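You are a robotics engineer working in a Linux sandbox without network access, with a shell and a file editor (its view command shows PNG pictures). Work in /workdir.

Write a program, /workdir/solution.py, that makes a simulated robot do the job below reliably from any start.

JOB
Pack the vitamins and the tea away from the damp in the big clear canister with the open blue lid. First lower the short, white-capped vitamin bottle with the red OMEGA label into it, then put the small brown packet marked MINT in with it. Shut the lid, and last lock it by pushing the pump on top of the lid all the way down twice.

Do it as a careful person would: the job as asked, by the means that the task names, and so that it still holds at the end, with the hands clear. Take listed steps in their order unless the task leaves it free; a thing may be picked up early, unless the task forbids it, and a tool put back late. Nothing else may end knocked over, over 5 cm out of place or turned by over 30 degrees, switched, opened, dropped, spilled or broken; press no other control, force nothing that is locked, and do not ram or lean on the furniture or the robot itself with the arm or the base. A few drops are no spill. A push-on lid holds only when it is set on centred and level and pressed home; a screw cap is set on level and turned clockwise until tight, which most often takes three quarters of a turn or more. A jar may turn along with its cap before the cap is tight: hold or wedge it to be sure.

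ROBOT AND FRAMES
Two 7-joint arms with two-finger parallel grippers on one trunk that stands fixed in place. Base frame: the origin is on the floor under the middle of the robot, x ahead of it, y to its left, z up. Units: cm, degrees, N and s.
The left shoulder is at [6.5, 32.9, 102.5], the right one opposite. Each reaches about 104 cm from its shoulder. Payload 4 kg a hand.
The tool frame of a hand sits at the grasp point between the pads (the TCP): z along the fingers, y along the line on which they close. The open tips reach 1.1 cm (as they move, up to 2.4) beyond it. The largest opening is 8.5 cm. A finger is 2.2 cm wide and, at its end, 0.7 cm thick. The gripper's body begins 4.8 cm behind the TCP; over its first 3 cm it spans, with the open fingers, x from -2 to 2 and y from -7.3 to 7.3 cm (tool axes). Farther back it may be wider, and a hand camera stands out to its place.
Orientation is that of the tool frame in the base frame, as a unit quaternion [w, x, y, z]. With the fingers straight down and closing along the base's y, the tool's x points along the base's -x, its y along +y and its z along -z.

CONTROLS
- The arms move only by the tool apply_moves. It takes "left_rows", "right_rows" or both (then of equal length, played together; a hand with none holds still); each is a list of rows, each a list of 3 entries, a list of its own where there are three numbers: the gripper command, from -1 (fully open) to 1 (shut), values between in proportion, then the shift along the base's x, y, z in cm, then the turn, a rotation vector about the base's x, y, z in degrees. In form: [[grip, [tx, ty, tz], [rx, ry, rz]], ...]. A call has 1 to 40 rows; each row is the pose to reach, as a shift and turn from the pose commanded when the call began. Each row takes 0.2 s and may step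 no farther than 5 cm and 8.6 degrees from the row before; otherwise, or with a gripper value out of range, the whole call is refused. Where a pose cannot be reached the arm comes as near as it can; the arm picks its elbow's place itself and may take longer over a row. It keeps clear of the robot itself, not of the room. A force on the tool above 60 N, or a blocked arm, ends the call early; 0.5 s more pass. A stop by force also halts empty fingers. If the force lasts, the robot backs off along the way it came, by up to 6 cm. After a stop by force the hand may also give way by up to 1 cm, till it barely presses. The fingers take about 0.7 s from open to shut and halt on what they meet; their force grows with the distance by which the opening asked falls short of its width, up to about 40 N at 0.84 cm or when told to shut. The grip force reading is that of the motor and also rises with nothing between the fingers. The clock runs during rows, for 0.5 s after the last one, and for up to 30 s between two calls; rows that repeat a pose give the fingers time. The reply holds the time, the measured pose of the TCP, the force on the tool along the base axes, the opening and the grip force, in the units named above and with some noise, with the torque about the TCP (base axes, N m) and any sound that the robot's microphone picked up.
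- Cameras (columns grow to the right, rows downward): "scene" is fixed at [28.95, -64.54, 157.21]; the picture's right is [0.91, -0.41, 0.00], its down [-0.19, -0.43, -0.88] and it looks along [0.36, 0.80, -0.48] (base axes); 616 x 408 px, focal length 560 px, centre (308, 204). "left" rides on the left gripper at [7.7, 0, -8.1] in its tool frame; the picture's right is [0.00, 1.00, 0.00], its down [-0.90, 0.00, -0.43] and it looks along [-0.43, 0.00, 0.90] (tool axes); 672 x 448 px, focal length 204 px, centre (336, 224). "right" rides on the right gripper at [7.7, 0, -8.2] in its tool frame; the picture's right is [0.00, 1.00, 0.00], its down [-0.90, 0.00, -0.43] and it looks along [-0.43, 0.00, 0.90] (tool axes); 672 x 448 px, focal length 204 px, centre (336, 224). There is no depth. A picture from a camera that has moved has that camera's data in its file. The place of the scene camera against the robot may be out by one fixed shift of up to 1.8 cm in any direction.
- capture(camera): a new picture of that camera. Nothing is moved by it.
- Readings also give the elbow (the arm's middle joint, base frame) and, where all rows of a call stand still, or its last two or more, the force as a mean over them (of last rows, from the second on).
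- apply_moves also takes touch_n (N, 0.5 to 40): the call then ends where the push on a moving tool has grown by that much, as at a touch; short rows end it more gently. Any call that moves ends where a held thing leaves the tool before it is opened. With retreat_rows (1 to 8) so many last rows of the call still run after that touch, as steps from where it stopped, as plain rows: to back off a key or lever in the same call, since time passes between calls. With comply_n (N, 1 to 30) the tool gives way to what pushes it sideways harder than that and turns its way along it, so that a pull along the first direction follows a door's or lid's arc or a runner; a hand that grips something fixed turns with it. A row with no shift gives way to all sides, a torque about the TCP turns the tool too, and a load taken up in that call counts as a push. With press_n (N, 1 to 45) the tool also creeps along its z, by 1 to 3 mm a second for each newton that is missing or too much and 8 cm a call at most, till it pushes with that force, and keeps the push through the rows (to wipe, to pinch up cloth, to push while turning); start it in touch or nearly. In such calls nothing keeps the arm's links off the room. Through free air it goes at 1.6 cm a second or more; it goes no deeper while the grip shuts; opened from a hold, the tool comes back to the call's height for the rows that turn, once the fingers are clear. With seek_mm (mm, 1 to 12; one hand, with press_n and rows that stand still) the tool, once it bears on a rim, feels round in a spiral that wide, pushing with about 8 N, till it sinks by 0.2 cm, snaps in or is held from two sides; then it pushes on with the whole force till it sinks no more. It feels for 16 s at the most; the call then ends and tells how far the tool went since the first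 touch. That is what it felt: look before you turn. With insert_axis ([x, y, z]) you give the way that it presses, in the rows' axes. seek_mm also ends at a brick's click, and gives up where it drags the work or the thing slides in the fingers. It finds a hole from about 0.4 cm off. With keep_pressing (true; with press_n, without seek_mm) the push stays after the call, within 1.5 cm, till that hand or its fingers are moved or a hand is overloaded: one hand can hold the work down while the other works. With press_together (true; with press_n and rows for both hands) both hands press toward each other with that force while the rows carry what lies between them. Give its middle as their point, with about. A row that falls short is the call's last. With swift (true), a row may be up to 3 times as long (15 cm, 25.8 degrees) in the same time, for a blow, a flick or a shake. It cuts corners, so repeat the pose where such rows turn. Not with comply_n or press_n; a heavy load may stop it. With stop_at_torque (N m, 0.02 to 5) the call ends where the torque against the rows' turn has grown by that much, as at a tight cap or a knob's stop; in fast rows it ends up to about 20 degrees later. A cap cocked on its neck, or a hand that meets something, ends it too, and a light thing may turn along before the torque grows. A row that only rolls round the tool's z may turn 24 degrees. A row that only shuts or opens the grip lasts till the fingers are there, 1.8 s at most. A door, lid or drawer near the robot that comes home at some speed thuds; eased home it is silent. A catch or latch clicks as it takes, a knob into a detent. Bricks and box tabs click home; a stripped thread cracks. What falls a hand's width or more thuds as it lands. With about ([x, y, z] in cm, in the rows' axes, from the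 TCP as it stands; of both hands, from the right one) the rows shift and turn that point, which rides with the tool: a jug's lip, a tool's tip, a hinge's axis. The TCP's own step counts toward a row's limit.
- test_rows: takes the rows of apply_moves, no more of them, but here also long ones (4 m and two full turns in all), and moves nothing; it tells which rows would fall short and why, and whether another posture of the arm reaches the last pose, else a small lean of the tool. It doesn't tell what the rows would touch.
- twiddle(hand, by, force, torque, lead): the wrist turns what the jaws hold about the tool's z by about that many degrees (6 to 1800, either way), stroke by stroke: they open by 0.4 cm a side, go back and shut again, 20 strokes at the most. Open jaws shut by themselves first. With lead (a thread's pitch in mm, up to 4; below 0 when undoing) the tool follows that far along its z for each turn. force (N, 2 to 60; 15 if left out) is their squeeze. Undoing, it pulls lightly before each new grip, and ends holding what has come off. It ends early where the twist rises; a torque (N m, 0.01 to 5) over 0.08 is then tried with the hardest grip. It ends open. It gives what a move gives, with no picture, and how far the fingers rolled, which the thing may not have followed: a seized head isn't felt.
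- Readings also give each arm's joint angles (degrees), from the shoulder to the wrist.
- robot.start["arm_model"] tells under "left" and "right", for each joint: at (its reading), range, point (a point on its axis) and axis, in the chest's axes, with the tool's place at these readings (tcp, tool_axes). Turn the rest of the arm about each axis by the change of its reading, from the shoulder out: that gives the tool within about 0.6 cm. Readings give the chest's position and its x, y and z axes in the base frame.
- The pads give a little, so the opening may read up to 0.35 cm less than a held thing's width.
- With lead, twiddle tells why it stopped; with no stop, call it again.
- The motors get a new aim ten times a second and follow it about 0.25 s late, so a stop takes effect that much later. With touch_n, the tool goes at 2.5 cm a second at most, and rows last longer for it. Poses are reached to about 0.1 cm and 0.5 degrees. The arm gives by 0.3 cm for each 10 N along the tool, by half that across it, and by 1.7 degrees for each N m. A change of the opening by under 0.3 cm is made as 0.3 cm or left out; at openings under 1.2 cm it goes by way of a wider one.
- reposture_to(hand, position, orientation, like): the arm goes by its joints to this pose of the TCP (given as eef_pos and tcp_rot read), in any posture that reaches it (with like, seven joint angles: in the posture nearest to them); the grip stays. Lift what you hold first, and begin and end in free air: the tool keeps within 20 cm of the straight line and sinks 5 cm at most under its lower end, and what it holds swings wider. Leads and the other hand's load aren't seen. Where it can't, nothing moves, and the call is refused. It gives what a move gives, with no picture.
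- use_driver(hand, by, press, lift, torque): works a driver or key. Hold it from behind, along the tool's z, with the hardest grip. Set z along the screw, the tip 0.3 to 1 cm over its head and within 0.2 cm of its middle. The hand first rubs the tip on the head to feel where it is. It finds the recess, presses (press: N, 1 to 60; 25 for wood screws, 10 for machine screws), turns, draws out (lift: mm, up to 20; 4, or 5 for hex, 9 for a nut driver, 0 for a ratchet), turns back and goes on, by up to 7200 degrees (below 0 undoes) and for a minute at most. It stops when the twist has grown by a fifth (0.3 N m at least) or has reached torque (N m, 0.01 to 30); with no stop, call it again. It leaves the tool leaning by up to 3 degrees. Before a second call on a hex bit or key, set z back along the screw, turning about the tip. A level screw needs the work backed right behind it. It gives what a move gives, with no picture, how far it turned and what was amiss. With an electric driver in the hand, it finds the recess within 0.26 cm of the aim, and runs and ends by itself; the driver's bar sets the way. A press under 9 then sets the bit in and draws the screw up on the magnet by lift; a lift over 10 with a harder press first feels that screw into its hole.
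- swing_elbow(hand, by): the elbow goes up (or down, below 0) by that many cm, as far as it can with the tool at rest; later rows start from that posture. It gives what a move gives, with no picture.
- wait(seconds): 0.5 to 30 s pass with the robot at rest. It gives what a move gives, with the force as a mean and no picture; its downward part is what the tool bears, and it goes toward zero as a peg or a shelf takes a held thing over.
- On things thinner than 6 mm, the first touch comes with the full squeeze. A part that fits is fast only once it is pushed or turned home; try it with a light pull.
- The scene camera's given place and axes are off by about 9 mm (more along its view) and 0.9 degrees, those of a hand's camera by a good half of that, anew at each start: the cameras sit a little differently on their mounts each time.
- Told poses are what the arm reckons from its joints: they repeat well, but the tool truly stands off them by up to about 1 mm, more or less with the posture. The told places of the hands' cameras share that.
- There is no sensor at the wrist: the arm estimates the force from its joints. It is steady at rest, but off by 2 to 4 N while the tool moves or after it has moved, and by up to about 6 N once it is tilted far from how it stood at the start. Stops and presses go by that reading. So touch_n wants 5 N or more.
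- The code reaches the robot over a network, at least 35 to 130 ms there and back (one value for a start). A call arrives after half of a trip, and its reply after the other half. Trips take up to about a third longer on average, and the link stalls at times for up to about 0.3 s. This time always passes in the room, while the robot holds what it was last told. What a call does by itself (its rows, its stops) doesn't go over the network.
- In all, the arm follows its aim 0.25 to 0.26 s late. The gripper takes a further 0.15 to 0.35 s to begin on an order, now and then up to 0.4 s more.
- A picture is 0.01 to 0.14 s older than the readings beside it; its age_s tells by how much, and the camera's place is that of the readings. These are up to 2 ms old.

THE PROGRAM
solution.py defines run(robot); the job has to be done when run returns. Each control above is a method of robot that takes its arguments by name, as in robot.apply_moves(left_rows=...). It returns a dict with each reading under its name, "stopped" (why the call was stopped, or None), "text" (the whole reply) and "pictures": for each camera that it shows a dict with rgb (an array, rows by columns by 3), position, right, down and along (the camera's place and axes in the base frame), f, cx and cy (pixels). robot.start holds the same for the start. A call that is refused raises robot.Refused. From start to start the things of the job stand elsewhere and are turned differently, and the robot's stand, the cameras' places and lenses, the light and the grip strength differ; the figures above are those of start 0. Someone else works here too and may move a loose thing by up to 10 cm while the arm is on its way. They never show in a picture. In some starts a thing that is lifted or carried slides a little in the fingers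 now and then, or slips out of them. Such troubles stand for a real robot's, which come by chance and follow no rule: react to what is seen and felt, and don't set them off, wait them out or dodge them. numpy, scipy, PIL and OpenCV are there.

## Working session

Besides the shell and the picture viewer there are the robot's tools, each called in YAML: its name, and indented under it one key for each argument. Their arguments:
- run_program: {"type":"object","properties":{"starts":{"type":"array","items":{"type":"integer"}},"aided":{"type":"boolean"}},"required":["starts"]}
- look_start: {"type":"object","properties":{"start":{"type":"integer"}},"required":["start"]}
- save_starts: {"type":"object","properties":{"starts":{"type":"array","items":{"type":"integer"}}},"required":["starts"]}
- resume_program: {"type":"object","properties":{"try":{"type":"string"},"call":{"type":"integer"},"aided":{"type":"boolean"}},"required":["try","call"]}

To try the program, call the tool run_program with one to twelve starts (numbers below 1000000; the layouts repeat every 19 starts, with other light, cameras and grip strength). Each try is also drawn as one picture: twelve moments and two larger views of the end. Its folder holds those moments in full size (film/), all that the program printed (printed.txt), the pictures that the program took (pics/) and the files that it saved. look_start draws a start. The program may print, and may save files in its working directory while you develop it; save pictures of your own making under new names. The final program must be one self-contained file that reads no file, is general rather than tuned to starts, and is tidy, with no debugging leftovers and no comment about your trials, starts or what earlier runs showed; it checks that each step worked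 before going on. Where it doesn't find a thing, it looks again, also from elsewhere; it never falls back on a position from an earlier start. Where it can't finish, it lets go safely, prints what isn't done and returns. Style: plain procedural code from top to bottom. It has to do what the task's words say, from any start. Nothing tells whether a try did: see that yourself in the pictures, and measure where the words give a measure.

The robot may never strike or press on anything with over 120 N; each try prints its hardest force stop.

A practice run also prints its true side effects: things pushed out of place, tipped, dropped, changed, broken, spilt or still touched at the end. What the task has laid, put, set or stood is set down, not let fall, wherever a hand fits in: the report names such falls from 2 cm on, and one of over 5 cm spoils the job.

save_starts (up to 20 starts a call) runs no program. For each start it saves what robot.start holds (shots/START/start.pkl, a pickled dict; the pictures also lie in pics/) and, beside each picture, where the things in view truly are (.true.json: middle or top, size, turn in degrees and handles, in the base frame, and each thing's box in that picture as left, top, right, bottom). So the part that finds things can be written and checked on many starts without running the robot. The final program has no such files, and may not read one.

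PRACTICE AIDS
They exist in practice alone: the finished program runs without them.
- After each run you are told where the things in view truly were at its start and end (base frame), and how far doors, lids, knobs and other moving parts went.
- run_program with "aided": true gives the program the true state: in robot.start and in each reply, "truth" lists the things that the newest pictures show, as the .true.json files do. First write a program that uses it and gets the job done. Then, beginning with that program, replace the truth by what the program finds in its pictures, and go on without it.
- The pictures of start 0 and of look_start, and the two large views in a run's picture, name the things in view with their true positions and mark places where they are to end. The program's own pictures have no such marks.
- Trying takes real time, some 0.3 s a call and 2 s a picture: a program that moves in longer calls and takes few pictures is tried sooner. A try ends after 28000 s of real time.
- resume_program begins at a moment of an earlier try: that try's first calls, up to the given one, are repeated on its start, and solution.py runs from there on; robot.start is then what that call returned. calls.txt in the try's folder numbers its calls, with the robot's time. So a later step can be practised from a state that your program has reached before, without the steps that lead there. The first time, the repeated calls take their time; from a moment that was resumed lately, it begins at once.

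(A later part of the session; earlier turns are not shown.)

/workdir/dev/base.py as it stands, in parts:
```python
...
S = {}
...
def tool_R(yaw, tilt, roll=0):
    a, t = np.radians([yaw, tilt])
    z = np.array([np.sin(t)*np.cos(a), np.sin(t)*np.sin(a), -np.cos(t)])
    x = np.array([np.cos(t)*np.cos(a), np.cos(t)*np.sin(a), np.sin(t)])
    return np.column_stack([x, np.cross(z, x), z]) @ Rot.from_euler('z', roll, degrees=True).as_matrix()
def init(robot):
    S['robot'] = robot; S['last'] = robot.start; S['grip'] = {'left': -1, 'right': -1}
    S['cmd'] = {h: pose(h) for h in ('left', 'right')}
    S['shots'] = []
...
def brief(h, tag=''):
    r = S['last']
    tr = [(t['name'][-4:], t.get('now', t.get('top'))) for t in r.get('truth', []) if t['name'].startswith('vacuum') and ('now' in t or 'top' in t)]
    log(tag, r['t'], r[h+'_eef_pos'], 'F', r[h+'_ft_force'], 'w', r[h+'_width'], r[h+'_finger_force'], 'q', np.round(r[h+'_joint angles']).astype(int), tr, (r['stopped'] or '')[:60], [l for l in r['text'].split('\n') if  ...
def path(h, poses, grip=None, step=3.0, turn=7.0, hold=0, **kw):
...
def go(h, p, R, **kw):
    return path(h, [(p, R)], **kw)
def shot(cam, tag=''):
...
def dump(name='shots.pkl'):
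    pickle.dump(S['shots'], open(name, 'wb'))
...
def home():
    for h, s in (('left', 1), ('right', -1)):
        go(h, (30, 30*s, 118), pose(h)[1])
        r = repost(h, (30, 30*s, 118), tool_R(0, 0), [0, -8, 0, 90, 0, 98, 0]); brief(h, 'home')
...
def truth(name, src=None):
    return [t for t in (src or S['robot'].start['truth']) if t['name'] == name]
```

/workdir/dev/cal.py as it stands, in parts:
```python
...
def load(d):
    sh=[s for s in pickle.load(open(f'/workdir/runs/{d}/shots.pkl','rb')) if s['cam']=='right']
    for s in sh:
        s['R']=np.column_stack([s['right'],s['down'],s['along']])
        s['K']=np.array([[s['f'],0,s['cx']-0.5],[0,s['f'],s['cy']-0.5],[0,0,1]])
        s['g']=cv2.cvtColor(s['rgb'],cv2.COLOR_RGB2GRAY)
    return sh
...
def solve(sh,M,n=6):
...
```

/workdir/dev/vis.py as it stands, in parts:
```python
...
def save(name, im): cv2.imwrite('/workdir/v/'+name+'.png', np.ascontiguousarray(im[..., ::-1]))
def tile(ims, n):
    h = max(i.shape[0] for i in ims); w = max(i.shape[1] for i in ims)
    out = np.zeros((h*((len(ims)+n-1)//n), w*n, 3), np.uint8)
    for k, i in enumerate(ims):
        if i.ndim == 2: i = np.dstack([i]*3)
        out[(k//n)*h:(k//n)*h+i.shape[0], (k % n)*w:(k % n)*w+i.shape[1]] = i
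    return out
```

View /workdir/v/a.png

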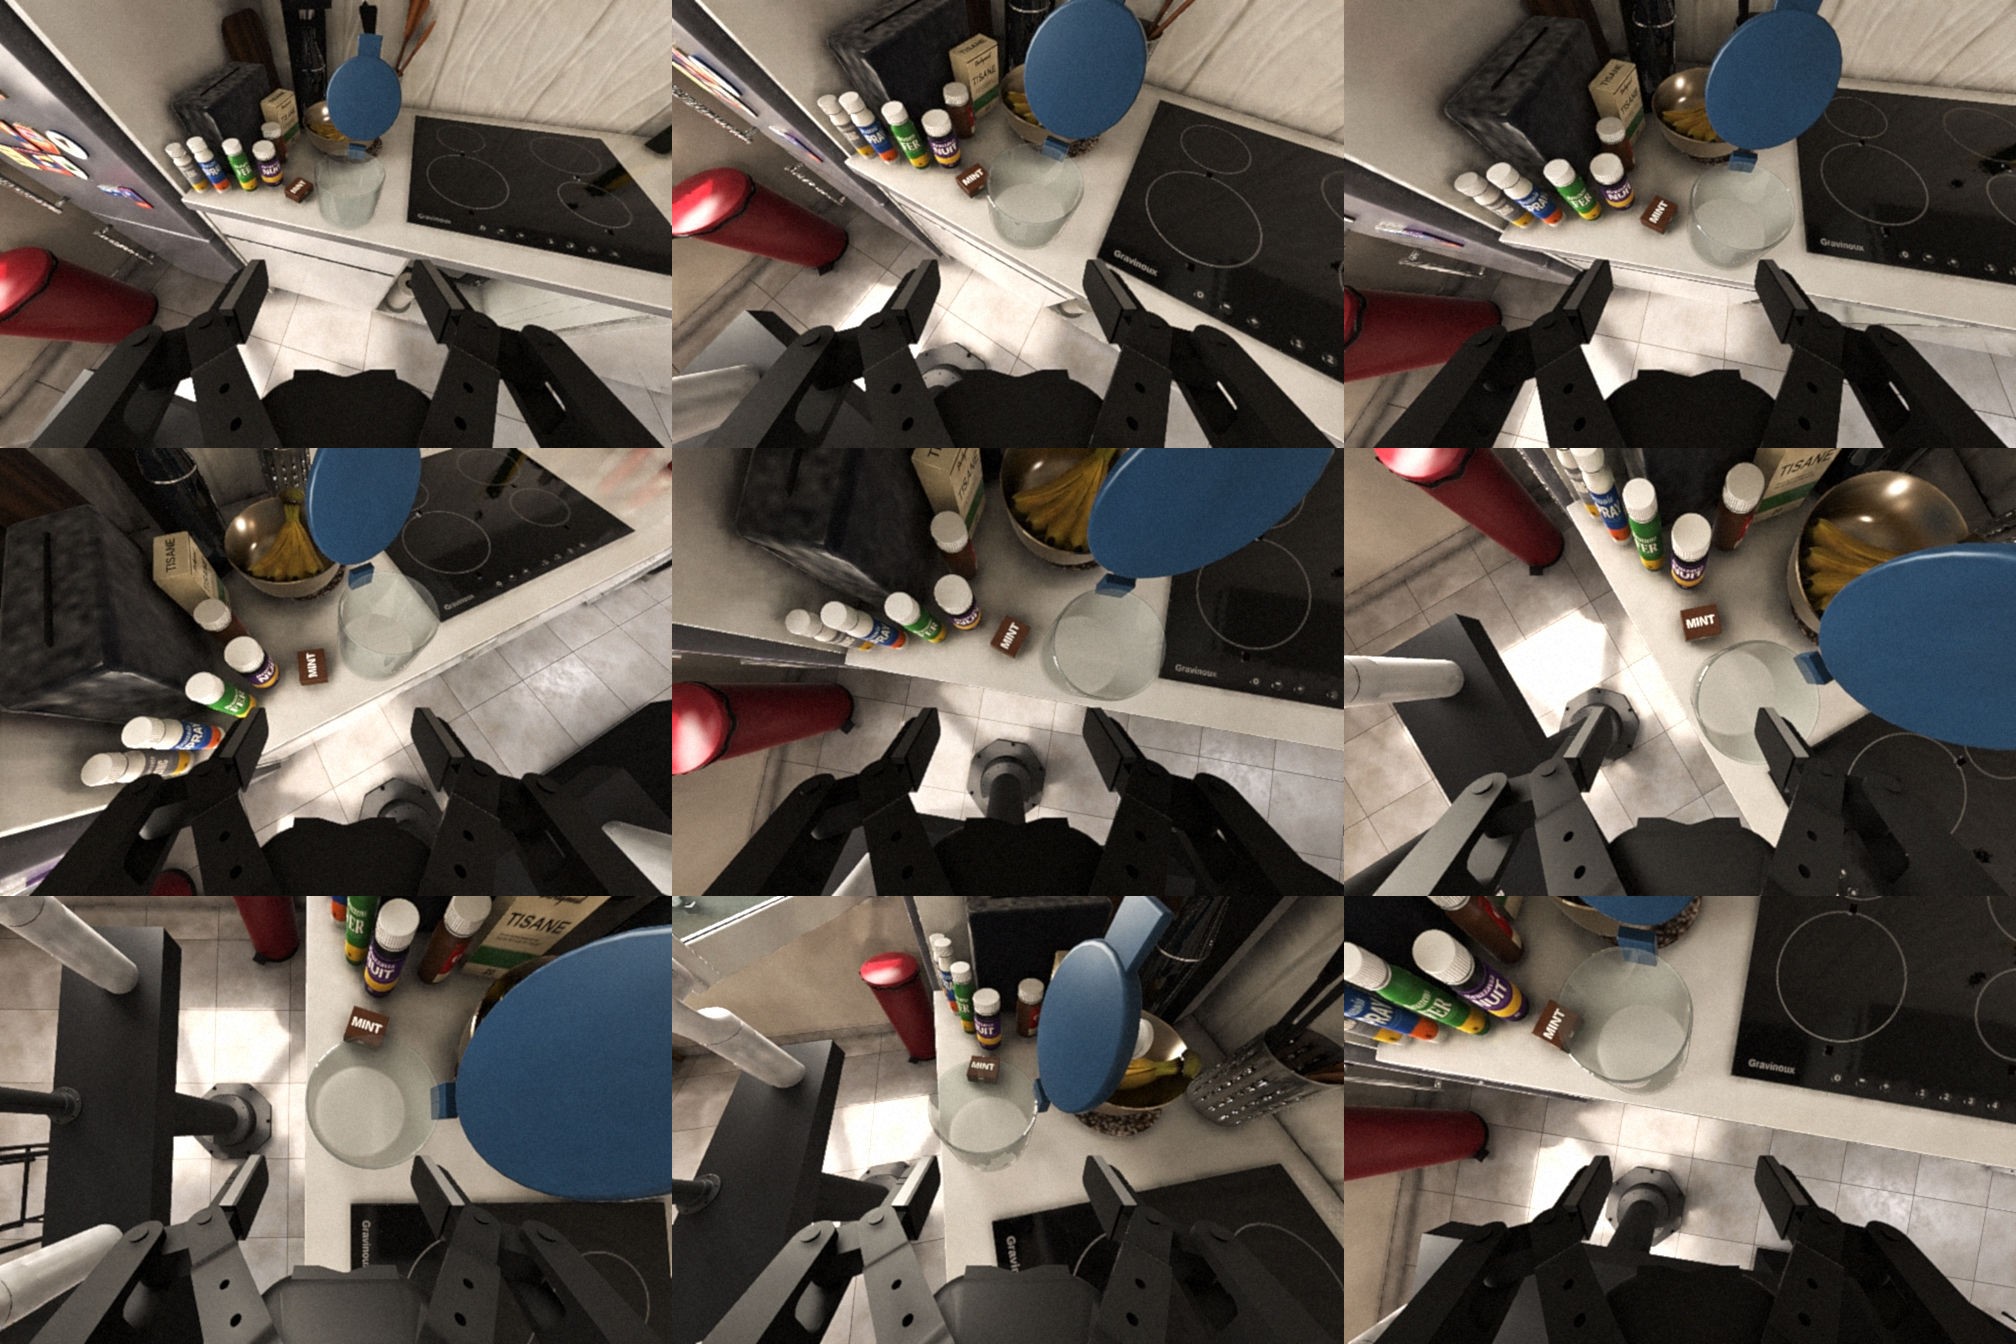

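```bash
cd /workdir && cut -c1-330 runs/008_start5/log.txt | head -24; cat > dev/lay.py <<'E'
import pickle, json, glob, numpy as np
def layout(s):
    T=[]
    for f in glob.glob(f'/workdir/shots/{s}/pics/*.true.json'): T+=json.load(open(f))['things']
    C=[t['top'] for t in T if t['name']=='vacuum canister'][0]
    B=[t for t in T if t['name']=='vitamin bottle' and t['size'][2]==10.5]
    P=[t for t in T if t['name']=='mint packet']
    return np.array(C[:2]), (np.array(B[0]['centre'][:2]) if B else None), (B[0]['yaw'] if B else None), (np.array(P[0]['centre'][:2]) if P else None), (P[0]['yaw'] if P else None)
if __name__=='__main__':
    for s in range(38):
        try:
            C,B,by,P,py=layout(s); print(s,C,None if B is None else (B-C).round(1),by,None if P is None else (P-C).round(1),py)
        except Exception as e: print(s,e)
E
python3 dev/lay.py
```

```text
home 9.4 [30.03, 29.97, 118.02] F [-0.2, 1.7, -0.4] w 8.51 0.1 q [ 2 -9 -4 90 -1 99 -6] [('ster', [64.5, -3.0, 91.5]), (' lid', 100.0), ('pump', -0.0)]  []
home 18.8 [29.96, -30.02, 118.0] F [-0.2, -1.2, 1.6] w 8.51 0.1 q [ 1 -9 -4 90 -1 99 -5] [('ster', [64.5, -3.0, 91.5]), (' lid', 100.0), ('pump', -0.0)]  []
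 23.8 [72.88, -11.8, 120.15] F [1.9, -1.4, 2.1] w 3.04 0.1 q [   3   45   23   71 -106   92  103] [('ster', [64.5, -3.0, 91.5]), (' lid', 100.0), ('pump', -0.0)]  []
 25.6 [75.34, -4.17, 120.19] F [1.9, -1.5, 0.5] w 3.04 0.1 q [  10   47   22   66 -109   84  100] [('ster', [64.5, -3.0, 91.5]), (' lid', 100.0), ('pump', -0.0)]  []
90 27.4 [72.37, -4.23, 120.42] F [4.4, -0.5, 0.9] w 3.04 0.1 q [  10   45   22   69 -108   88  111] [('ster', [64.5, -3.0, 91.5]), (' lid', 91.9), ('pump', -0.0)]  []
80 29.2 [69.42, -4.25, 120.08] F [3.7, -1.8, 0.6] w 3.04 0.1 q [  10   44   22   73 -106   91  123] [('ster', [64.5, -3.0, 91.5]), (' lid', 82.3), ('pump', -0.0)]  []
70 31.0 [66.63, -4.24, 119.31] F [3.5, -3.0, 1.1] w 3.04 0.0 q [  11   43   24   77 -105   95  136] [('ster', [64.5, -3.0, 91.5]), (' lid', 72.4), ('pump', -0.0)]  []
60 32.8 [63.91, -4.28, 117.97] F [4.3, -3.1, 1.5] w 3.04 0.2 q [  11   42   24   81 -104   99  149] [('ster', [64.5, -3.0, 91.5]), (' lid', 56.7), ('pump', -0.0)]  []
50 34.6 [61.52, -4.24, 116.2] F [2.4, -3.2, 1.1] w 3.04 0.3 q [  11   43   24   84 -102  102  163] [('ster', [64.5, -3.0, 91.5]), (' lid', 46.4), ('pump', -0.0)]  []
opened 37.0 [61.52, -4.24, 116.19] F [3.0, -3.1, 0.9] w 5.57 0.0 q [  11   43   24   84 -101  102  163] [('ster', [64.5, -3.0, 91.5]), (' lid', 42.4), ('pump', -0.0)]  []
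shut 39.4 [61.51, -4.24, 116.18] F [2.8, -3.0, 1.1] w 2.94 0.4 q [  11   43   24   84 -101  102  163] [('ster', [64.5, -3.0, 91.5]), (' lid', 46.5), ('pump', -0.0)]  []
40 41.2 [59.48, -4.26, 113.98] F [3.2, -2.0, 1.2] w 2.94 0.4 q [  19   47   37   86 -106  112  175] [('ster', [64.5, -3.0, 91.5]), (' lid', 36.2), ('pump', -0.0)]  []
SHORT right None ['right hand out of reach, approached as far as the arm can: row 1 (row 1: joint 6, 7 at its end (1 is at the shoulder); short by 0.4 cm and 1.0 degrees)', "right joints allow a turn about the tool's z of: [350.0, 0.0]"]
30 42.0 [59.26, -4.33, 113.72] F [3.5, -2.3, 1.5] w 2.94 1.0 q [  23   49   46   87 -111  117  176] [('ster', [64.5, -3.0, 91.5]), (' lid', 35.1), ('pump', -0.0)]  ['right hand out of reach, approached as far as the arm can: row 1 (row 1: joint 6, 7 at its end (1 is at the shoulder); short by 0.4 cm and 1.0 degrees)']
SHORT right None ['right hand out of reach, approached as far as the arm can: row 1 (row 1: joint 6, 7 at its end (1 is at the shoulder); short by 0.9 cm and 3.0 degrees)', "right joints allow a turn about the tool's z of: [350.0, 0.0]"]
20 42.8 [59.3, -4.23, 113.68] F [3.1, -2.3, 1.4] w 2.94 0.5 q [  23   49   45   87 -111  117  175] [('ster', [64.5, -3.0, 91.5]), (' lid', 35.0), ('pump', -0.0)]  ['right hand out of reach, approached as far as the arm can: row 1 (row 1: joint 6, 7 at its end (1 is at the shoulder); short by 0.9 cm and 3.0 degrees)']
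SHORT right None ['right hand out of reach, approached as far as the arm can: row 1 (row 1: joint 6, 7 at its end (1 is at the shoulder); short by 0.9 cm and 3.0 degrees)', "right joints allow a turn about the tool's z of: [350.0, 0.0]"]
10 43.5 [59.32, -4.16, 113.66] F [2.9, -1.9, 1.8] w 2.94 0.4 q [  23   49   45   87 -111  117  176] [('ster', [64.5, -3.0, 91.5]), (' lid', 34.9), ('pump', -0.0)]  ['right hand out of reach, approached as far as the arm can: row 1 (row 1: joint 6, 7 at its end (1 is at the shoulder); short by 0.9 cm and 3.0 degrees)']
SHORT right None ['right hand out of reach, approached as far as the arm can: row 1 (row 1: joint 6, 7 at its end (1 is at the shoulder); short by 0.9 cm and 3.0 degrees)', "right joints allow a turn about the tool's z of: [350.0, 0.0]"]
5 44.3 [59.38, -4.14, 113.59] F [2.4, -1.8, 1.5] w 2.94 0.6 q [  23   49   45   87 -111  117  176] [('ster', [64.5, -3.0, 91.5]), (' lid', 35.0), ('pump', -0.0)]  ['right hand out of reach, approached as far as the arm can: row 1 (row 1: joint 6, 7 at its end (1 is at the shoulder); short by 0.9 cm and 3.0 degrees)']
SHORT right None ['right hand out of reach, approached as far as the arm can: row 1 (row 1: joint 6, 7 at its end (1 is at the shoulder); short by 0.9 cm and 3.0 degrees)', "right joints allow a turn about the tool's z of: [350.0, 0.0]"]
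2 45.1 [59.41, -4.08, 113.59] F [2.5, -2.0, 1.4] w 2.94 0.1 q [  23   49   45   86 -111  117  176] [('ster', [64.5, -3.0, 91.5]), (' lid', 34.9), ('pump', -0.0)]  ['right hand out of reach, approached as far as the arm can: row 1 (row 1: joint 6, 7 at its end (1 is at the shoulder); short by 0.9 cm and 3.0 degrees)']
SHORT right None ['right hand out of reach, approached as far as the arm can: row 1 (row 1: joint 6, 7 at its end (1 is at the shoulder); short by 1.0 cm and 3.0 degrees)', "right joints allow a turn about the tool's z of: [350.0, 0.0]"]
0 45.9 [59.49, -4.09, 113.55] F [2.7, -1.4, 1.1] w 2.94 0.3 q [  23   49   46   86 -111  117  176] [('ster', [64.5, -3.0, 91.5]), (' lid', 34.9), ('pump', -0.0)]  ['right hand out of reach, approached as far as the arm can: row 1 (row 1: joint 6, 7 at its end (1 is at the shoulder); short by 1.0 cm and 3.0 degrees)']
0 [64.5 -3. ] [12.3 23.9] 94.0 [ 0.8 13.1] -19.0
1 [64.5 -8. ] [14.3 20.2] -40.0 [-1.1 13. ] -106.0
2 [59.5 -3. ] [14.3 20.2] -40.0 [-0.1 13.2] -9.0
3 [59.5 -3. ] [14.3 20.2] -40.0 [ 1.6 13. ] -103.0
4 [54.5 -8. ] [14.3 20.2] -40.0 [-6.2 15.2] 29.0
5 [64.5 -3. ] [14.3 20.2] -40.0 [-6.1 17.2] 173.0
6 [59.5 -8. ] [12. 25.] -29.0 [-3.5 14. ] -90.0
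7 [59.5 -8. ] [14.3 20.2] -40.0 [-1.3 12.6] -38.0
8 [59.5 -8. ] [14.3 20.2] -40.0 [ 0.7 13.1] 157.0
9 [59.5 -3. ] [14.3 20.2] -40.0 [-6.6 15.3] 89.0
10 [ 59.5 -13. ] [12.1 22.9] 91.0 [-4.5 15.4] 95.0
11 [59.5 -8. ] [11.6 24.2] 179.0 [-6.1 19.3] -165.0
12 [54.5 -8. ] [ 4.3 11.6] 4.0 [-3.5 14. ] -90.0
13 [64.5 -3. ] [ 6.  13.6] -94.0 [-6.8 13.7] -104.0
14 [59.5 -8. ] [12.3 23.6] 123.0 [-0.8 12.5] -74.0
15 [54.5 -8. ] [14.3 20.2] -40.0 [-6.  14.4] 117.0
16 [54.5 -8. ] [14.3 20.2] -40.0 [ 5.5 12.7] -50.0
17 [ 64.5 -13. ] [14.3 20.2] -40.0 [-1.7 13. ] 173.0
18 [64.5 -8. ] [ 6.4 12.8] -19.0 [-5.4 18.7] -120.0
19 [64.5 -3. ] [12.3 23.9] 94.0 [ 0.8 13.1] -19.0
20 [64.5 -8. ] [14.3 20.2] -40.0 [-1.1 13. ] -106.0
21 [59.5 -3. ] [14.3 20.2] -40.0 [-0.1 13.2] -9.0
22 [59.5 -3. ] [14.3 20.2] -40.0 [ 1.6 13. ] -103.0
23 [54.5 -8. ] [14.3 20.2] -40.0 [-6.2 15.2] 29.0
24 [64.5 -3. ] [14.3 20.2] -40.0 [-6.1 17.2] 173.0
25 [59.5 -8. ] [12. 25.] -29.0 [-3.5 14. ] -90.0
26 [59.5 -8. ] [14.3 20.2] -40.0 [-1.3 12.6] -38.0
27 [59.5 -8. ] [14.3 20.2] -40.0 [ 0.7 13.1] 157.0
28 [59.5 -3. ] [14.3 20.2] -40.0 [-6.6 15.3] 89.0
29 [ 59.5 -13. ] [12.1 22.9] 91.0 [-4.5 15.4] 95.0
30 [59.5 -8. ] [11.6 24.2] 179.0 [-6.1 19.3] -165.0
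31 [54.5 -8. ] [ 4.3 11.6] 4.0 [-3.5 14. ] -90.0
32 [64.5 -3. ] [ 6.  13.6] -94.0 [-6.8 13.7] -104.0
33 [59.5 -8. ] [12.3 23.6] 123.0 [-0.8 12.5] -74.0
34 [54.5 -8. ] [14.3 20.2] -40.0 [-6.  14.4] 117.0
35 [54.5 -8. ] [14.3 20.2] -40.0 [ 5.5 12.7] -50.0
36 [ 64.5 -13. ] [14.3 20.2] -40.0 [-1.7 13. ] 173.0
37 [64.5 -8. ] [ 6.4 12.8] -19.0 [-5.4 18.7] -120.0
```

```bash
cd /workdir && cat > dev/e5.py <<'E'
def run(robot):
    init(robot)
    C = np.array(truth('vacuum canister')[0]['top']); C[2] = 0
    home()
    h = 'right'
    piv = C + (8.4, 0, 103)
    def must(*a, **k):
        r = path(h, *a, **k)
        if r['stopped'] or 'out of reach' in r['text']:
            brief(h, 'ABORT'); dump(); raise SystemExit
    def lid(a, back=0, psi=70):
        u = np.array([-np.cos(np.radians(a)), 0, np.sin(np.radians(a))])
        z = np.array([np.cos(np.radians(psi)), np.sin(np.radians(psi)), 0])
        x = -u + z*(u@z); x /= np.linalg.norm(x)
        n = np.array([u[2], 0, -u[0]])
        return piv + 17.6*u - 0.2*n + z*(-1.6-back), np.column_stack([x, np.cross(z, x), z])
    p, R = lid(100, 10)
    try:
        must([((45, -27, 122), tool_R(40, 50)), ((55, -25, 122), tool_R(70, 90, -90)), (p, R)], grip=0.3, hold=2); brief(h); shot(h); shot('scene')
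        must([lid(100)], hold=2); brief(h); shot(h)
        for a in (90, 80, 70, 60, 50, 40, 30, 20, 10, 5, 2, 0, -2, -3):
            must([lid(a+2), lid(a)], hold=2, step=1); brief(h, a)
        shot(h); shot('scene')
        must([lid(0)], hold=2); brief(h, 'out')
        must([lid(0, 8)], hold=2); brief(h, 'out'); shot(h)
        R = tool_R(40, 20)
        p1, R1 = lid(0, 8)
        must([(p1+(0, 0, 15), R1), (C + (-8, -8, 120), R)], grip=1, hold=3); shot(h)
        tip = np.array([0, 0, 0]) - R[:, 2]*2.4 + R[:, 0]*1.0
        must([(C + (0, 0, 114)+tip, R)], hold=2); shot(h)
        for z in np.arange(111.6, 106.5, -0.3):
            go(h, C + (0, 0, z) + tip, R, hold=2, touch_n=40); brief(h, 'z %.1f' % z)
            if S['last']['stopped'] or S['last']['right_ft_force'][2] > 45: break
        shot('scene'); shot(h)
        go(h, C + (0, 0, 113) + tip, R, hold=2); brief(h, 'up')
        go(h, C + (0, 0, 106) + tip, R, touch_n=35, step=0.3); brief(h, 'down')
        go(h, C + (0, 0, 113) + tip, R, hold=2); brief(h, 'up')
        go(h, C + (-10, -5, 120) + tip, R, hold=2); brief(h, 'up'); shot(h)
    except SystemExit: pass
    dump()
E
cat dev/base.py dev/e5.py > solution.py
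```

```text
(no output)
```

run_program:
  starts: [5]
  aided: true

```text
start 5: the program ran to its end; ended at 28 s after 6 calls; force stops 0; side effects: none; picture: runs/009_start5/film.png
truly, at the start (base frame, cm): vitamin bottle middle [78.8, 17.2, 96.2], turned -40.0 degrees; vacuum canister top [64.5, -3.0, 91.5], turned -90.0 degrees; mint packet middle [58.4, 14.2, 92.2], turned 173.0 degrees; vacuum canister lid middle [74.5, -3.0, 111.5], turned to 100.0 degrees (shut 0.0, open 100.0); vacuum canister pump middle [81.6, -3.0, 110.0], slid to -0.0 (shut 0.0, open 2.5); vitamin bottle middle [60.2, 35.5, 97.5], turned -40.0 degrees; throat spray bottle middle [61.5, 30.0, 98.2], turned -40.0 degrees; fridge magnet middle [54.1, 55.5, 105.0], turned -90.0 degrees; fridge magnet middle [54.1, 58.0, 120.6], turned -90.0 degrees; vitamin bottle middle [64.0, 23.5, 97.7], turned -40.0 degrees; fridge magnet middle [54.1, 61.1, 115.4], turned -90.0 degrees; hob power key middle [65.1, -34.8, 91.6], slid to -0.0 (shut 0.0, open 0.2); fridge magnet middle [54.1, 63.6, 105.0], turned -90.0 degrees; hob minus key middle [65.1, -38.8, 91.6], slid to -0.0 (shut 0.0, open 0.2); fridge magnet middle [54.1, 53.8, 89.0], turned -90.0 degrees; hob plus key middle [65.1, -42.8, 91.6], slid to -0.0 (shut 0.0, open 0.2)
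truly, at the end (base frame, cm): vitamin bottle middle [78.8, 17.2, 96.2], turned -40.0 degrees; vacuum canister top [64.5, -3.0, 91.5], turned -90.0 degrees; mint packet middle [58.4, 14.2, 92.2], turned 173.0 degrees; vacuum canister lid middle [74.5, -3.0, 111.5], turned to 100.0 degrees (shut 0.0, open 100.0); vacuum canister pump middle [81.6, -3.0, 110.0], slid to -0.0 (shut 0.0, open 2.5); vacuum canister middle [65.3, -3.0, 96.9], turned -90.0 degrees; hob power key middle [65.1, -34.8, 91.6], slid to -0.0 (shut 0.0, open 0.2); vitamin bottle middle [60.2, 35.5, 97.5], turned -40.0 degrees; fridge magnet middle [54.1, 58.0, 120.6], turned -90.0 degrees; throat spray bottle middle [61.5, 30.0, 98.2], turned -40.0 degrees; fridge magnet middle [54.1, 55.5, 105.0], turned -90.0 degrees; bunch of bananas middle [88.5, 3.9, 96.6], turned -27.0 degrees; steel bowl middle [88.2, 4.1, 96.1], turned -91.0 degrees; fridge magnet middle [54.1, 61.1, 115.4], turned -90.0 degrees; vitamin bottle middle [64.0, 23.5, 97.7], turned -40.0 degrees; cork trivet middle [90.0, 1.5, 91.4], turned -90.0 degrees
truly, parts that move: vacuum canister lid turns from 0 (shut) to 100 (open) degrees: 100 at the start, 100 to 100 on the way, 100 at the end; vacuum canister pump slides from 0 (shut) to 25 (open) mm: -0 at the start, -0 to -0 on the way, -0 at the end; hob power key slides from 0 (shut) to 2 (open) mm: -0 at the start, -0 to -0 on the way, -0 at the end; hob minus key slides from 0 (shut) to 2 (open) mm: -0 at the start, -0 to -0 on the way, -0 at the end; hob plus key slides from 0 (shut) to 2 (open) mm: -0 at the start, -0 to -0 on the way, -0 at the end; hob one zone key slides from 0 (shut) to 2 (open) mm: -0 at the start, -0 to -0 on the way, -0 at the end
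```

```bash
cd /workdir && cut -c1-430 runs/009_start5/log.txt | tail -3
```

```text
home 18.8 [30.0, -30.01, 118.02] F [-0.5, -1.2, 1.9] w 8.51 0.1 q [ 0 -9 -5 90 -1 99 -5] [('ster', [64.5, -3.0, 91.5]), (' lid', 100.0), ('pump', -0.0)]  []
SHORT right None ['right hand out of reach, approached as far as the arm can: row 13 (row 13: joint 7 at its end (1 is at the shoulder); short by 1.3 cm and 5.0 degrees)', "right joints allow a turn about the tool's z of: [360.0, 0.0]"]
ABORT 27.6 [67.96, -16.4, 120.67] F [2.8, -1.7, 0.9] w 3.04 0.1 q [ 156 -104   18   82   83   74  175] [('ster', [64.5, -3.0, 91.5]), (' lid', 100.0), ('pump', -0.0)]  ['right hand out of reach, approached as far as the arm can: row 13 (row 13: joint 7 at its end (1 is at the shoulder); short by 1.3 cm and 5.0 degrees)']
```

```bash
cd /workdir && sed -i 's/tool_R(70, 90, -90)/tool_R(70, 90, 90)/' dev/e5.py && cat dev/base.py dev/e5.py > solution.py
```

```text
(no output)
```

run_program:
  starts: [5]
  aided: true

```text
start 5: the program ran to its end; ended at 92 s after 56 calls; force stops 0; side effects: none; picture: runs/010_start5/film.png
truly, at the start (base frame, cm): vitamin bottle middle [78.8, 17.2, 96.2], turned -40.0 degrees; vacuum canister top [64.5, -3.0, 91.5], turned -90.0 degrees; mint packet middle [58.4, 14.2, 92.2], turned 173.0 degrees; vacuum canister lid middle [74.5, -3.0, 111.5], turned to 100.0 degrees (shut 0.0, open 100.0); vacuum canister pump middle [81.6, -3.0, 110.0], slid to -0.0 (shut 0.0, open 2.5); vitamin bottle middle [60.2, 35.5, 97.5], turned -40.0 degrees; throat spray bottle middle [61.5, 30.0, 98.2], turned -40.0 degrees; fridge magnet middle [54.1, 55.5, 105.0], turned -90.0 degrees; fridge magnet middle [54.1, 58.0, 120.6], turned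 -90.0 degrees; vitamin bottle middle [64.0, 23.5, 97.7], turned -40.0 degrees; fridge magnet middle [54.1, 61.1, 115.4], turned -90.0 degrees; hob power key middle [65.1, -34.8, 91.6], slid to -0.0 (shut 0.0, open 0.2); fridge magnet middle [54.1, 63.6, 105.0], turned -90.0 degrees; hob minus key middle [65.1, -38.8, 91.6], slid to -0.0 (shut 0.0, open 0.2); fridge magnet middle [54.1, 53.8, 89.0], turned -90.0 degrees; hob plus key middle [65.1, -42.8, 91.6], slid to -0.0 (shut 0.0, open 0.2)
truly, at the end (base frame, cm): vitamin bottle middle [78.8, 17.2, 96.2], turned -40.0 degrees; mint packet middle [58.4, 14.2, 92.2], turned 173.0 degrees; vacuum canister lid middle [64.2, -3.0, 103.1], turned to 0.0 degrees (shut 0.0, open 100.0); vacuum canister pump middle [64.5, -3.0, 110.3], slid to -0.0 (shut 0.0, open 2.5); vacuum canister air release key middle [64.5, -7.5, 103.6], slid to -0.0 (shut 0.0, open 0.2); vacuum canister middle [65.3, -3.0, 96.9], turned -90.0 degrees; vitamin bottle middle [60.2, 35.5, 97.5], turned -40.0 degrees; fridge magnet middle [54.1, 58.0, 120.6], turned -90.0 degrees; throat spray bottle middle [61.5, 30.0, 98.2], turned -40.0 degrees; fridge magnet middle [54.1, 55.5, 105.0], turned -90.0 degrees; vitamin bottle middle [67.8, 18.5, 96.5], turned -40.0 degrees; fridge magnet middle [54.1, 61.1, 115.4], turned -90.0 degrees; vitamin bottle middle [64.0, 23.5, 97.7], turned -40.0 degrees; hob power key middle [65.1, -34.8, 91.6], slid to -0.0 (shut 0.0, open 0.2); fridge magnet middle [54.1, 64.9, 121.2], turned -90.0 degrees; fridge magnet middle [54.1, 63.6, 105.0], turned -90.0 degrees
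truly, parts that move: vacuum canister lid turns from 0 (shut) to 100 (open) degrees: 100 at the start, -0 to 100 on the way, 0 at the end; vacuum canister pump slides from 0 (shut) to 25 (open) mm: -0 at the start, -0 to 25 on the way, -0 at the end; hob power key slides from 0 (shut) to 2 (open) mm: -0 at the start, -0 to -0 on the way, -0 at the end; hob minus key slides from 0 (shut) to 2 (open) mm: -0 at the start, -0 to -0 on the way, -0 at the end; hob plus key slides from 0 (shut) to 2 (open) mm: -0 at the start, -0 to -0 on the way, -0 at the end; hob one zone key slides from 0 (shut) to 2 (open) mm: -0 at the start, -0 to -0 on the way, -0 at the end; soda maker seal slides from 0 (shut) to 12 (open) mm: 0 at the start, 0 to 0 on the way, 0 at the end; soda maker button slides from 0 (shut) to 8 (open) mm: -0 at the start, -0 to -0 on the way, -0 at the end
```

```bash
cd /workdir && d=$(ls -d runs/* | tail -1); cut -c1-260 $d/log.txt | sed "s/'ster', //; s/(' lid', /lid /; s/('pump', /p /"
```

```text
home 9.4 [30.03, 29.94, 117.98] F [-0.7, 2.2, -0.2] w 8.51 0.1 q [-1 -9 -6 90 -1 99 -5] [([64.5, -3.0, 91.5]), lid 100.0), p -0.0)]  []
home 18.8 [30.0, -30.01, 118.02] F [-0.5, -1.2, 1.9] w 8.51 0.1 q [ 0 -9 -5 90 -1 99 -5] [([64.5, -3.0, 91.5]), lid 100.0), p -0.0)]  []
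 27.4 [71.82, -13.88, 120.36] F [3.3, -0.6, 1.0] w 3.04 0.0 q [  -3   42   13   75 -101   88  -74] [([64.5, -3.0, 91.5]), lid 100.0), p -0.0)]  []
 29.4 [75.23, -4.45, 120.37] F [3.1, -2.6, 1.1] w 3.04 0.1 q [   5   45   12   68 -104   78  -77] [([64.5, -3.0, 91.5]), lid 100.0), p -0.0)]  []
90 31.2 [72.14, -4.47, 120.58] F [5.2, -2.8, 1.5] w 3.04 0.1 q [   6   41   12   76 -104   79  -64] [([64.5, -3.0, 91.5]), lid 91.2), p -0.0)]  []
80 33.0 [69.04, -4.49, 120.27] F [5.1, -3.4, 1.5] w 3.04 0.1 q [   6   37   12   84 -105   79  -50] [([64.5, -3.0, 91.5]), lid 81.1), p -0.0)]  []
70 34.8 [66.15, -4.5, 119.47] F [3.4, -2.5, 0.9] w 3.04 0.0 q [   8   34   14   91 -106   81  -36] [([64.5, -3.0, 91.5]), lid 71.2), p -0.0)]  []
60 36.6 [63.31, -4.51, 118.15] F [3.8, -2.3, 1.3] w 3.04 0.4 q [   9   32   14   98 -106   82  -22] [([64.5, -3.0, 91.5]), lid 56.9), p -0.0)]  []
50 38.4 [60.87, -4.48, 116.34] F [2.9, -2.8, 1.0] w 3.04 0.4 q [   9   32   14  104 -107   83   -7] [([64.5, -3.0, 91.5]), lid 46.8), p -0.0)]  []
40 40.1 [58.73, -4.49, 114.13] F [2.9, -3.1, 1.2] w 3.04 0.2 q [  10   32   15  109 -108   85    8] [([64.5, -3.0, 91.5]), lid 36.5), p -0.0)]  []
30 41.9 [57.0, -4.5, 111.62] F [3.0, -1.4, 1.7] w 3.04 0.1 q [  10   33   15  114 -109   87   23] [([64.5, -3.0, 91.5]), lid 26.5), p -0.0)]  []
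20 43.7 [55.75, -4.49, 108.81] F [2.0, -1.8, 2.3] w 3.04 0.6 q [  11   36   17  117 -110   90   39] [([64.5, -3.0, 91.5]), lid 16.3), p -0.0)]  []
10 45.5 [55.02, -4.49, 105.84] F [2.5, -3.3, 1.2] w 3.04 0.6 q [  11   40   17  119 -111   93   55] [([64.5, -3.0, 91.5]), lid 6.2), p -0.0)]  []
5 46.9 [54.89, -4.49, 104.32] F [3.4, -2.7, 1.1] w 3.04 0.3 q [  12   42   18  120 -111   94   62] [([64.5, -3.0, 91.5]), lid 1.1), p -0.0)]  []
2 48.2 [54.78, -4.47, 103.33] F [2.6, -2.9, 2.6] w 3.04 0.0 q [  12   44   18  120 -111   95   67] [([64.5, -3.0, 91.5]), lid -0.0), p -0.0)]  ['heard: thud']
0 49.6 [54.79, -4.46, 102.8] F [1.8, -1.9, 2.6] w 3.04 0.0 q [  12   44   18  120 -112   95   70] [([64.5, -3.0, 91.5]), lid -0.0), p -0.0)]  []
-2 51.0 [54.81, -4.48, 102.2] F [2.5, -2.0, 2.5] w 3.04 0.2 q [  12   45   18  120 -112   96   73] [([64.5, -3.0, 91.5]), lid -0.0), p -0.0)]  []
-3 52.4 [54.81, -4.5, 101.85] F [1.9, -2.2, 2.1] w 3.04 0.1 q [  12   46   18  120 -112   96   75] [([64.5, -3.0, 91.5]), lid -0.0), p -0.0)]  []
out 53.7 [54.8, -4.5, 102.78] F [2.6, -1.5, 0.4] w 3.04 0.1 q [  11   44   17  120 -112   95   70] [([64.5, -3.0, 91.5]), lid -0.0), p -0.0), (' key', -0.0)]  []
out 55.3 [52.02, -11.98, 102.87] F [2.5, -2.4, 0.8] w 3.04 0.0 q [   1   44   19  124 -100  100   74] [([64.5, -3.0, 91.5]), lid -0.0), p -0.0), (' key', -0.0)]  []
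z 111.6 64.3 [64.65, -2.87, 114.19] F [2.0, 0.0, 1.4] w 0.0 17.9 q [ 34  37  24  41 -22  85  22] [lid -0.0), p -0.0), (' key', -0.0)]  []
z 111.3 65.5 [64.66, -2.88, 113.9] F [1.9, -0.8, 1.5] w 0.0 17.3 q [ 34  37  24  42 -22  85  22] [lid -0.0), p -0.0), (' key', -0.0)]  []
z 111.0 66.7 [64.64, -2.9, 113.6] F [2.5, -0.4, 1.6] w 0.0 17.8 q [ 34  37  24  43 -22  84  22] [lid -0.0), p -0.0), (' key', -0.0)]  []
z 110.7 67.8 [64.64, -2.9, 113.43] F [2.6, -0.7, 2.5] w 0.0 14.1 q [ 34  37  24  43 -22  84  22] [lid -0.0), p -0.0), (' key', -0.0)]  []
z 110.4 69.0 [64.65, -2.92, 113.16] F [2.9, -0.4, 3.8] w 0.0 13.4 q [ 34  36  24  44 -22  83  23] [lid -0.0), p 0.27), (' key', -0.0)]  []
z 110.1 70.2 [64.65, -2.9, 112.92] F [2.5, -0.8, 4.3] w 0.0 13.5 q [ 34  36  24  45 -22  82  23] [lid -0.0), p 0.52), (' key', -0.0)]  []
z 109.8 71.4 [64.65, -2.93, 112.67] F [2.5, -0.8, 5.9] w 0.0 13.9 q [ 34  36  24  46 -22  82  23] [lid -0.0), p 0.74), (' key', -0.0)]  []
z 109.5 72.6 [64.65, -2.92, 112.42] F [1.8, -0.4, 6.9] w 0.0 13.9 q [ 35  36  26  46 -23  81  24] [lid -0.0), p 0.99), (' key', -0.0)]  []
z 109.2 73.7 [64.64, -2.9, 112.24] F [0.6, -0.5, 6.8] w 0.0 14.2 q [ 35  36  26  47 -23  81  24] [lid -0.0), p 1.18), (' key', -0.0)]  []
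z 108.9 74.9 [64.62, -2.91, 111.97] F [0.4, 0.2, 7.0] w 0.0 13.6 q [ 35  36  26  48 -23  80  24] [lid -0.0), p 1.44), (' key', -0.0)]  []
z 108.6 76.1 [64.63, -2.92, 111.74] F [0.8, 0.1, 8.3] w 0.0 14.1 q [ 36  36  26  48 -23  80  24] [lid -0.0), p 1.67), (' key', -0.0)]  []
z 108.3 77.3 [64.63, -2.92, 111.51] F [-0.2, -0.6, 9.7] w 0.0 14.2 q [ 36  36  26  49 -23  79  24] [lid -0.0), p 1.93), (' key', -0.0)]  []
z 108.0 78.5 [64.64, -2.9, 111.28] F [-0.1, -0.4, 10.4] w 0.0 14.0 q [ 36  36  26  49 -23  79  24] [lid -0.0), p 2.12), (' key', -0.0)]  []
z 107.7 79.6 [64.65, -2.91, 111.07] F [0.8, -0.3, 11.0] w 0.0 13.9 q [ 36  36  26  50 -23  78  25] [lid -0.0), p 2.35), (' key', -0.0)]  []
z 107.4 80.8 [64.64, -2.91, 110.91] F [0.0, -0.4, 12.1] w 0.0 13.9 q [ 36  36  26  50 -23  78  25] [lid -0.0), p 2.5), (' key', -0.0)]  []
SHORT right None ["right joints allow a turn about the tool's z of: [210.0, -160.0]"]
z 107.1 82.0 [64.64, -2.91, 110.9] F [-0.5, -0.5, 15.1] w 0.0 13.8 q [ 36  36  26  51 -23  77  25] [lid -0.0), p 2.5), (' key', -0.0)]  []
SHORT right None ["right joints allow a turn about the tool's z of: [210.0, -160.0]"]
z 106.8 83.6 [64.62, -2.92, 110.88] F [0.9, -0.9, 31.3] w 0.0 14.0 q [ 36  35  26  52 -23  76  25] [lid -0.0), p 2.5), (' key', -0.0)]  []
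SHORT right None ["right joints allow a turn about the tool's z of: [210.0, -160.0]"]
up 85.2 [64.52, -2.96, 113.04] F [0.5, 0.1, 2.0] w 0.0 13.9 q [ 34  38  25  41 -23  86  22] [lid -0.0), p 0.38), (' key', -0.0)]  []
SHORT right None ["right joints allow a turn about the tool's z of: [210.0, -160.0]"]
down 88.7 [64.43, -3.01, 110.88] F [-3.7, -2.7, 28.6] w 0.0 13.6 q [ 36  35  25  52 -22  76  24] [lid -0.0), p 2.5), (' key', -0.0)]  []
SHORT right None ["right joints allow a turn about the tool's z of: [210.0, -160.0]"]
up 90.1 [64.73, -2.84, 113.29] F [0.8, -0.6, 1.0] w 0.0 13.9 q [ 33  38  24  40 -23  86  22] [lid -0.0), p 0.14), (' key', -0.0)]  []
up 92.1 [54.62, -7.89, 122.53] F [1.2, -0.2, 0.4] w 0.0 17.8 q [ 39  21  27  53 -18  90  22] [lid 0.0), p -0.0), (' key', -0.0)]  []
```

```bash
cd /workdir && cat > dev/t1.py <<'E'
import sys; sys.path.insert(0,'/workdir/dev')
from vis import *
sh=pickle.load(open('runs/010_start5/shots.pkl','rb'))
save('a',tile([cv2.resize(s['rgb'],(504,336),interpolation=cv2.INTER_AREA) for s in sh],4))
E
python3 dev/t1.py
```

```text
(no output)
```

View /workdir/v/a.png

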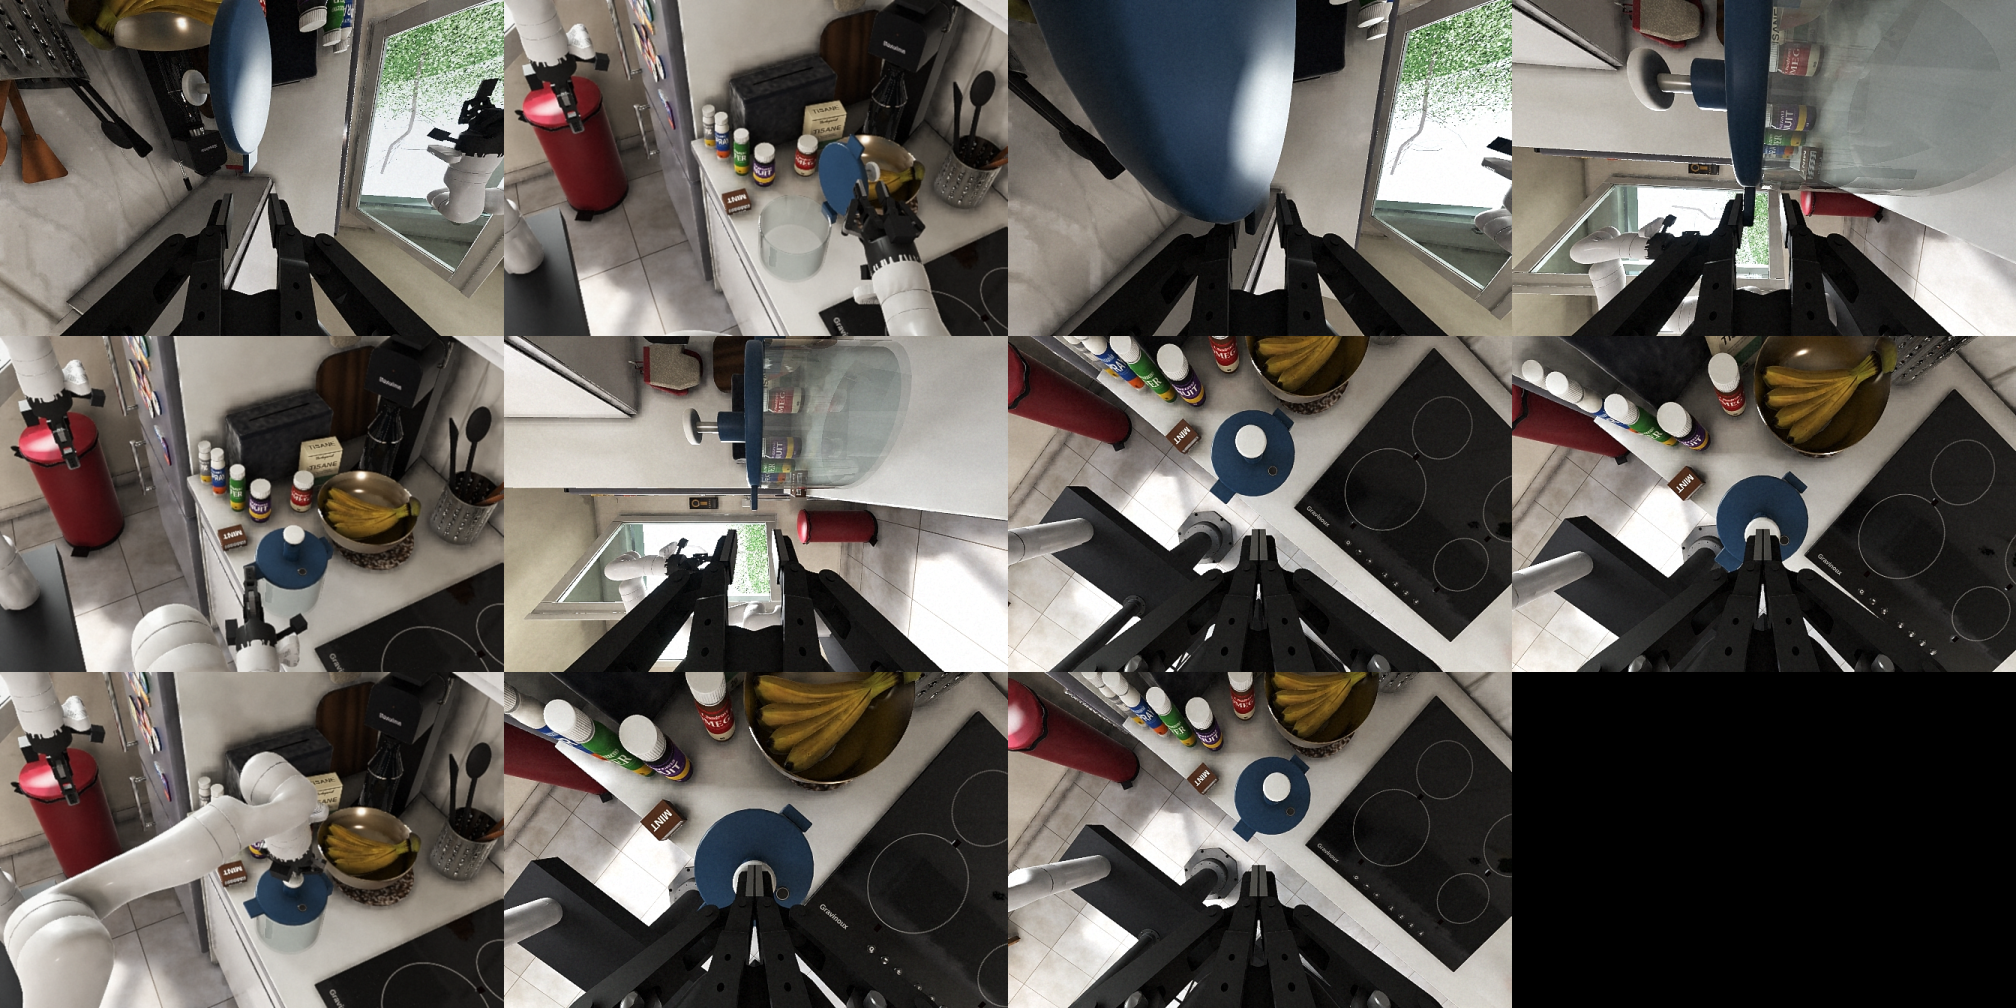

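```bash
cd /workdir && cat > dev/t1.py <<'E'
import sys; sys.path.insert(0,'/workdir/dev')
from vis import *
np.set_printoptions(precision=1,suppress=True)
sh=pickle.load(open('runs/010_start5/shots.pkl','rb'))
def ray(p,u,v):
    d=np.array(p['along'])+(u-p['cx'])/p['f']*np.array(p['right'])+(v-p['cy'])/p['f']*np.array(p['down']); return np.array(p['position']),d/np.linalg.norm(d)
def tri(rs):
    A=sum(np.eye(3)-np.outer(d,d) for o,d in rs); b=sum((np.eye(3)-np.outer(d,d))@o for o,d in rs); return np.linalg.solve(A,b)
print([s['cam'] for s in sh])
print(tri([ray(sh[5],175,105),ray(sh[3],148,89)]), ray(sh[5],175,105), ray(sh[5],0,0))
SH=np.array([6,-33,102.5])
def posture(p,R):
    z=R[:,2]; d=p-31*z-SH; L=np.linalg.norm(d); a=d/L; up=np.array([0,0,1])-a*a[2]; up/=np.linalg.norm(up)
    c=np.clip((L*L+31.4**2-42**2)/(2*L*31.4),-1,1); s=np.sqrt(1-c*c); f=a*c-up*s; inner=-(a*s+up*c)
    return np.array([L,np.degrees(np.arctan2(z@np.cross(f,inner),z@inner)),np.degrees(np.arccos(f@z)),np.degrees(np.arctan2(f@R[:,1],f@R[:,0]))])
for s in sh:
    print(posture(*s['poses']['right']))
save('a',tile([sh[3]['rgb'],sh[5]['rgb']],2))
E
python3 dev/t1.py
```

```text
['right', 'scene', 'right', 'right', 'scene', 'right', 'right', 'right', 'scene', 'right', 'right']
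[ 86.9  43.6 152.4] (array([ 56.4, -22.4, 102.8]), array([0.3, 0.8, 0.6])) (array([ 56.4, -22.4, 102.8]), array([0.4, 0.5, 0.7]))
[ 59.   94.1  81.2 -73.3]
[ 59.   94.1  81.2 -73.3]
[ 61.4  97.4  72.1 -75.8]
[ 38.1 108.5  84.5  78.7]
[ 38.1 108.5  84.5  78.7]
[36.3 96.9 88.2 75.9]
[64.9  6.8 84.7 19.9]
[70.5  4.9 89.8 14.5]
[66.5  5.4 74.4 16.1]
[66.5  5.4 74.4 16.1]
[66.2  5.5 88.6 15. ]
```

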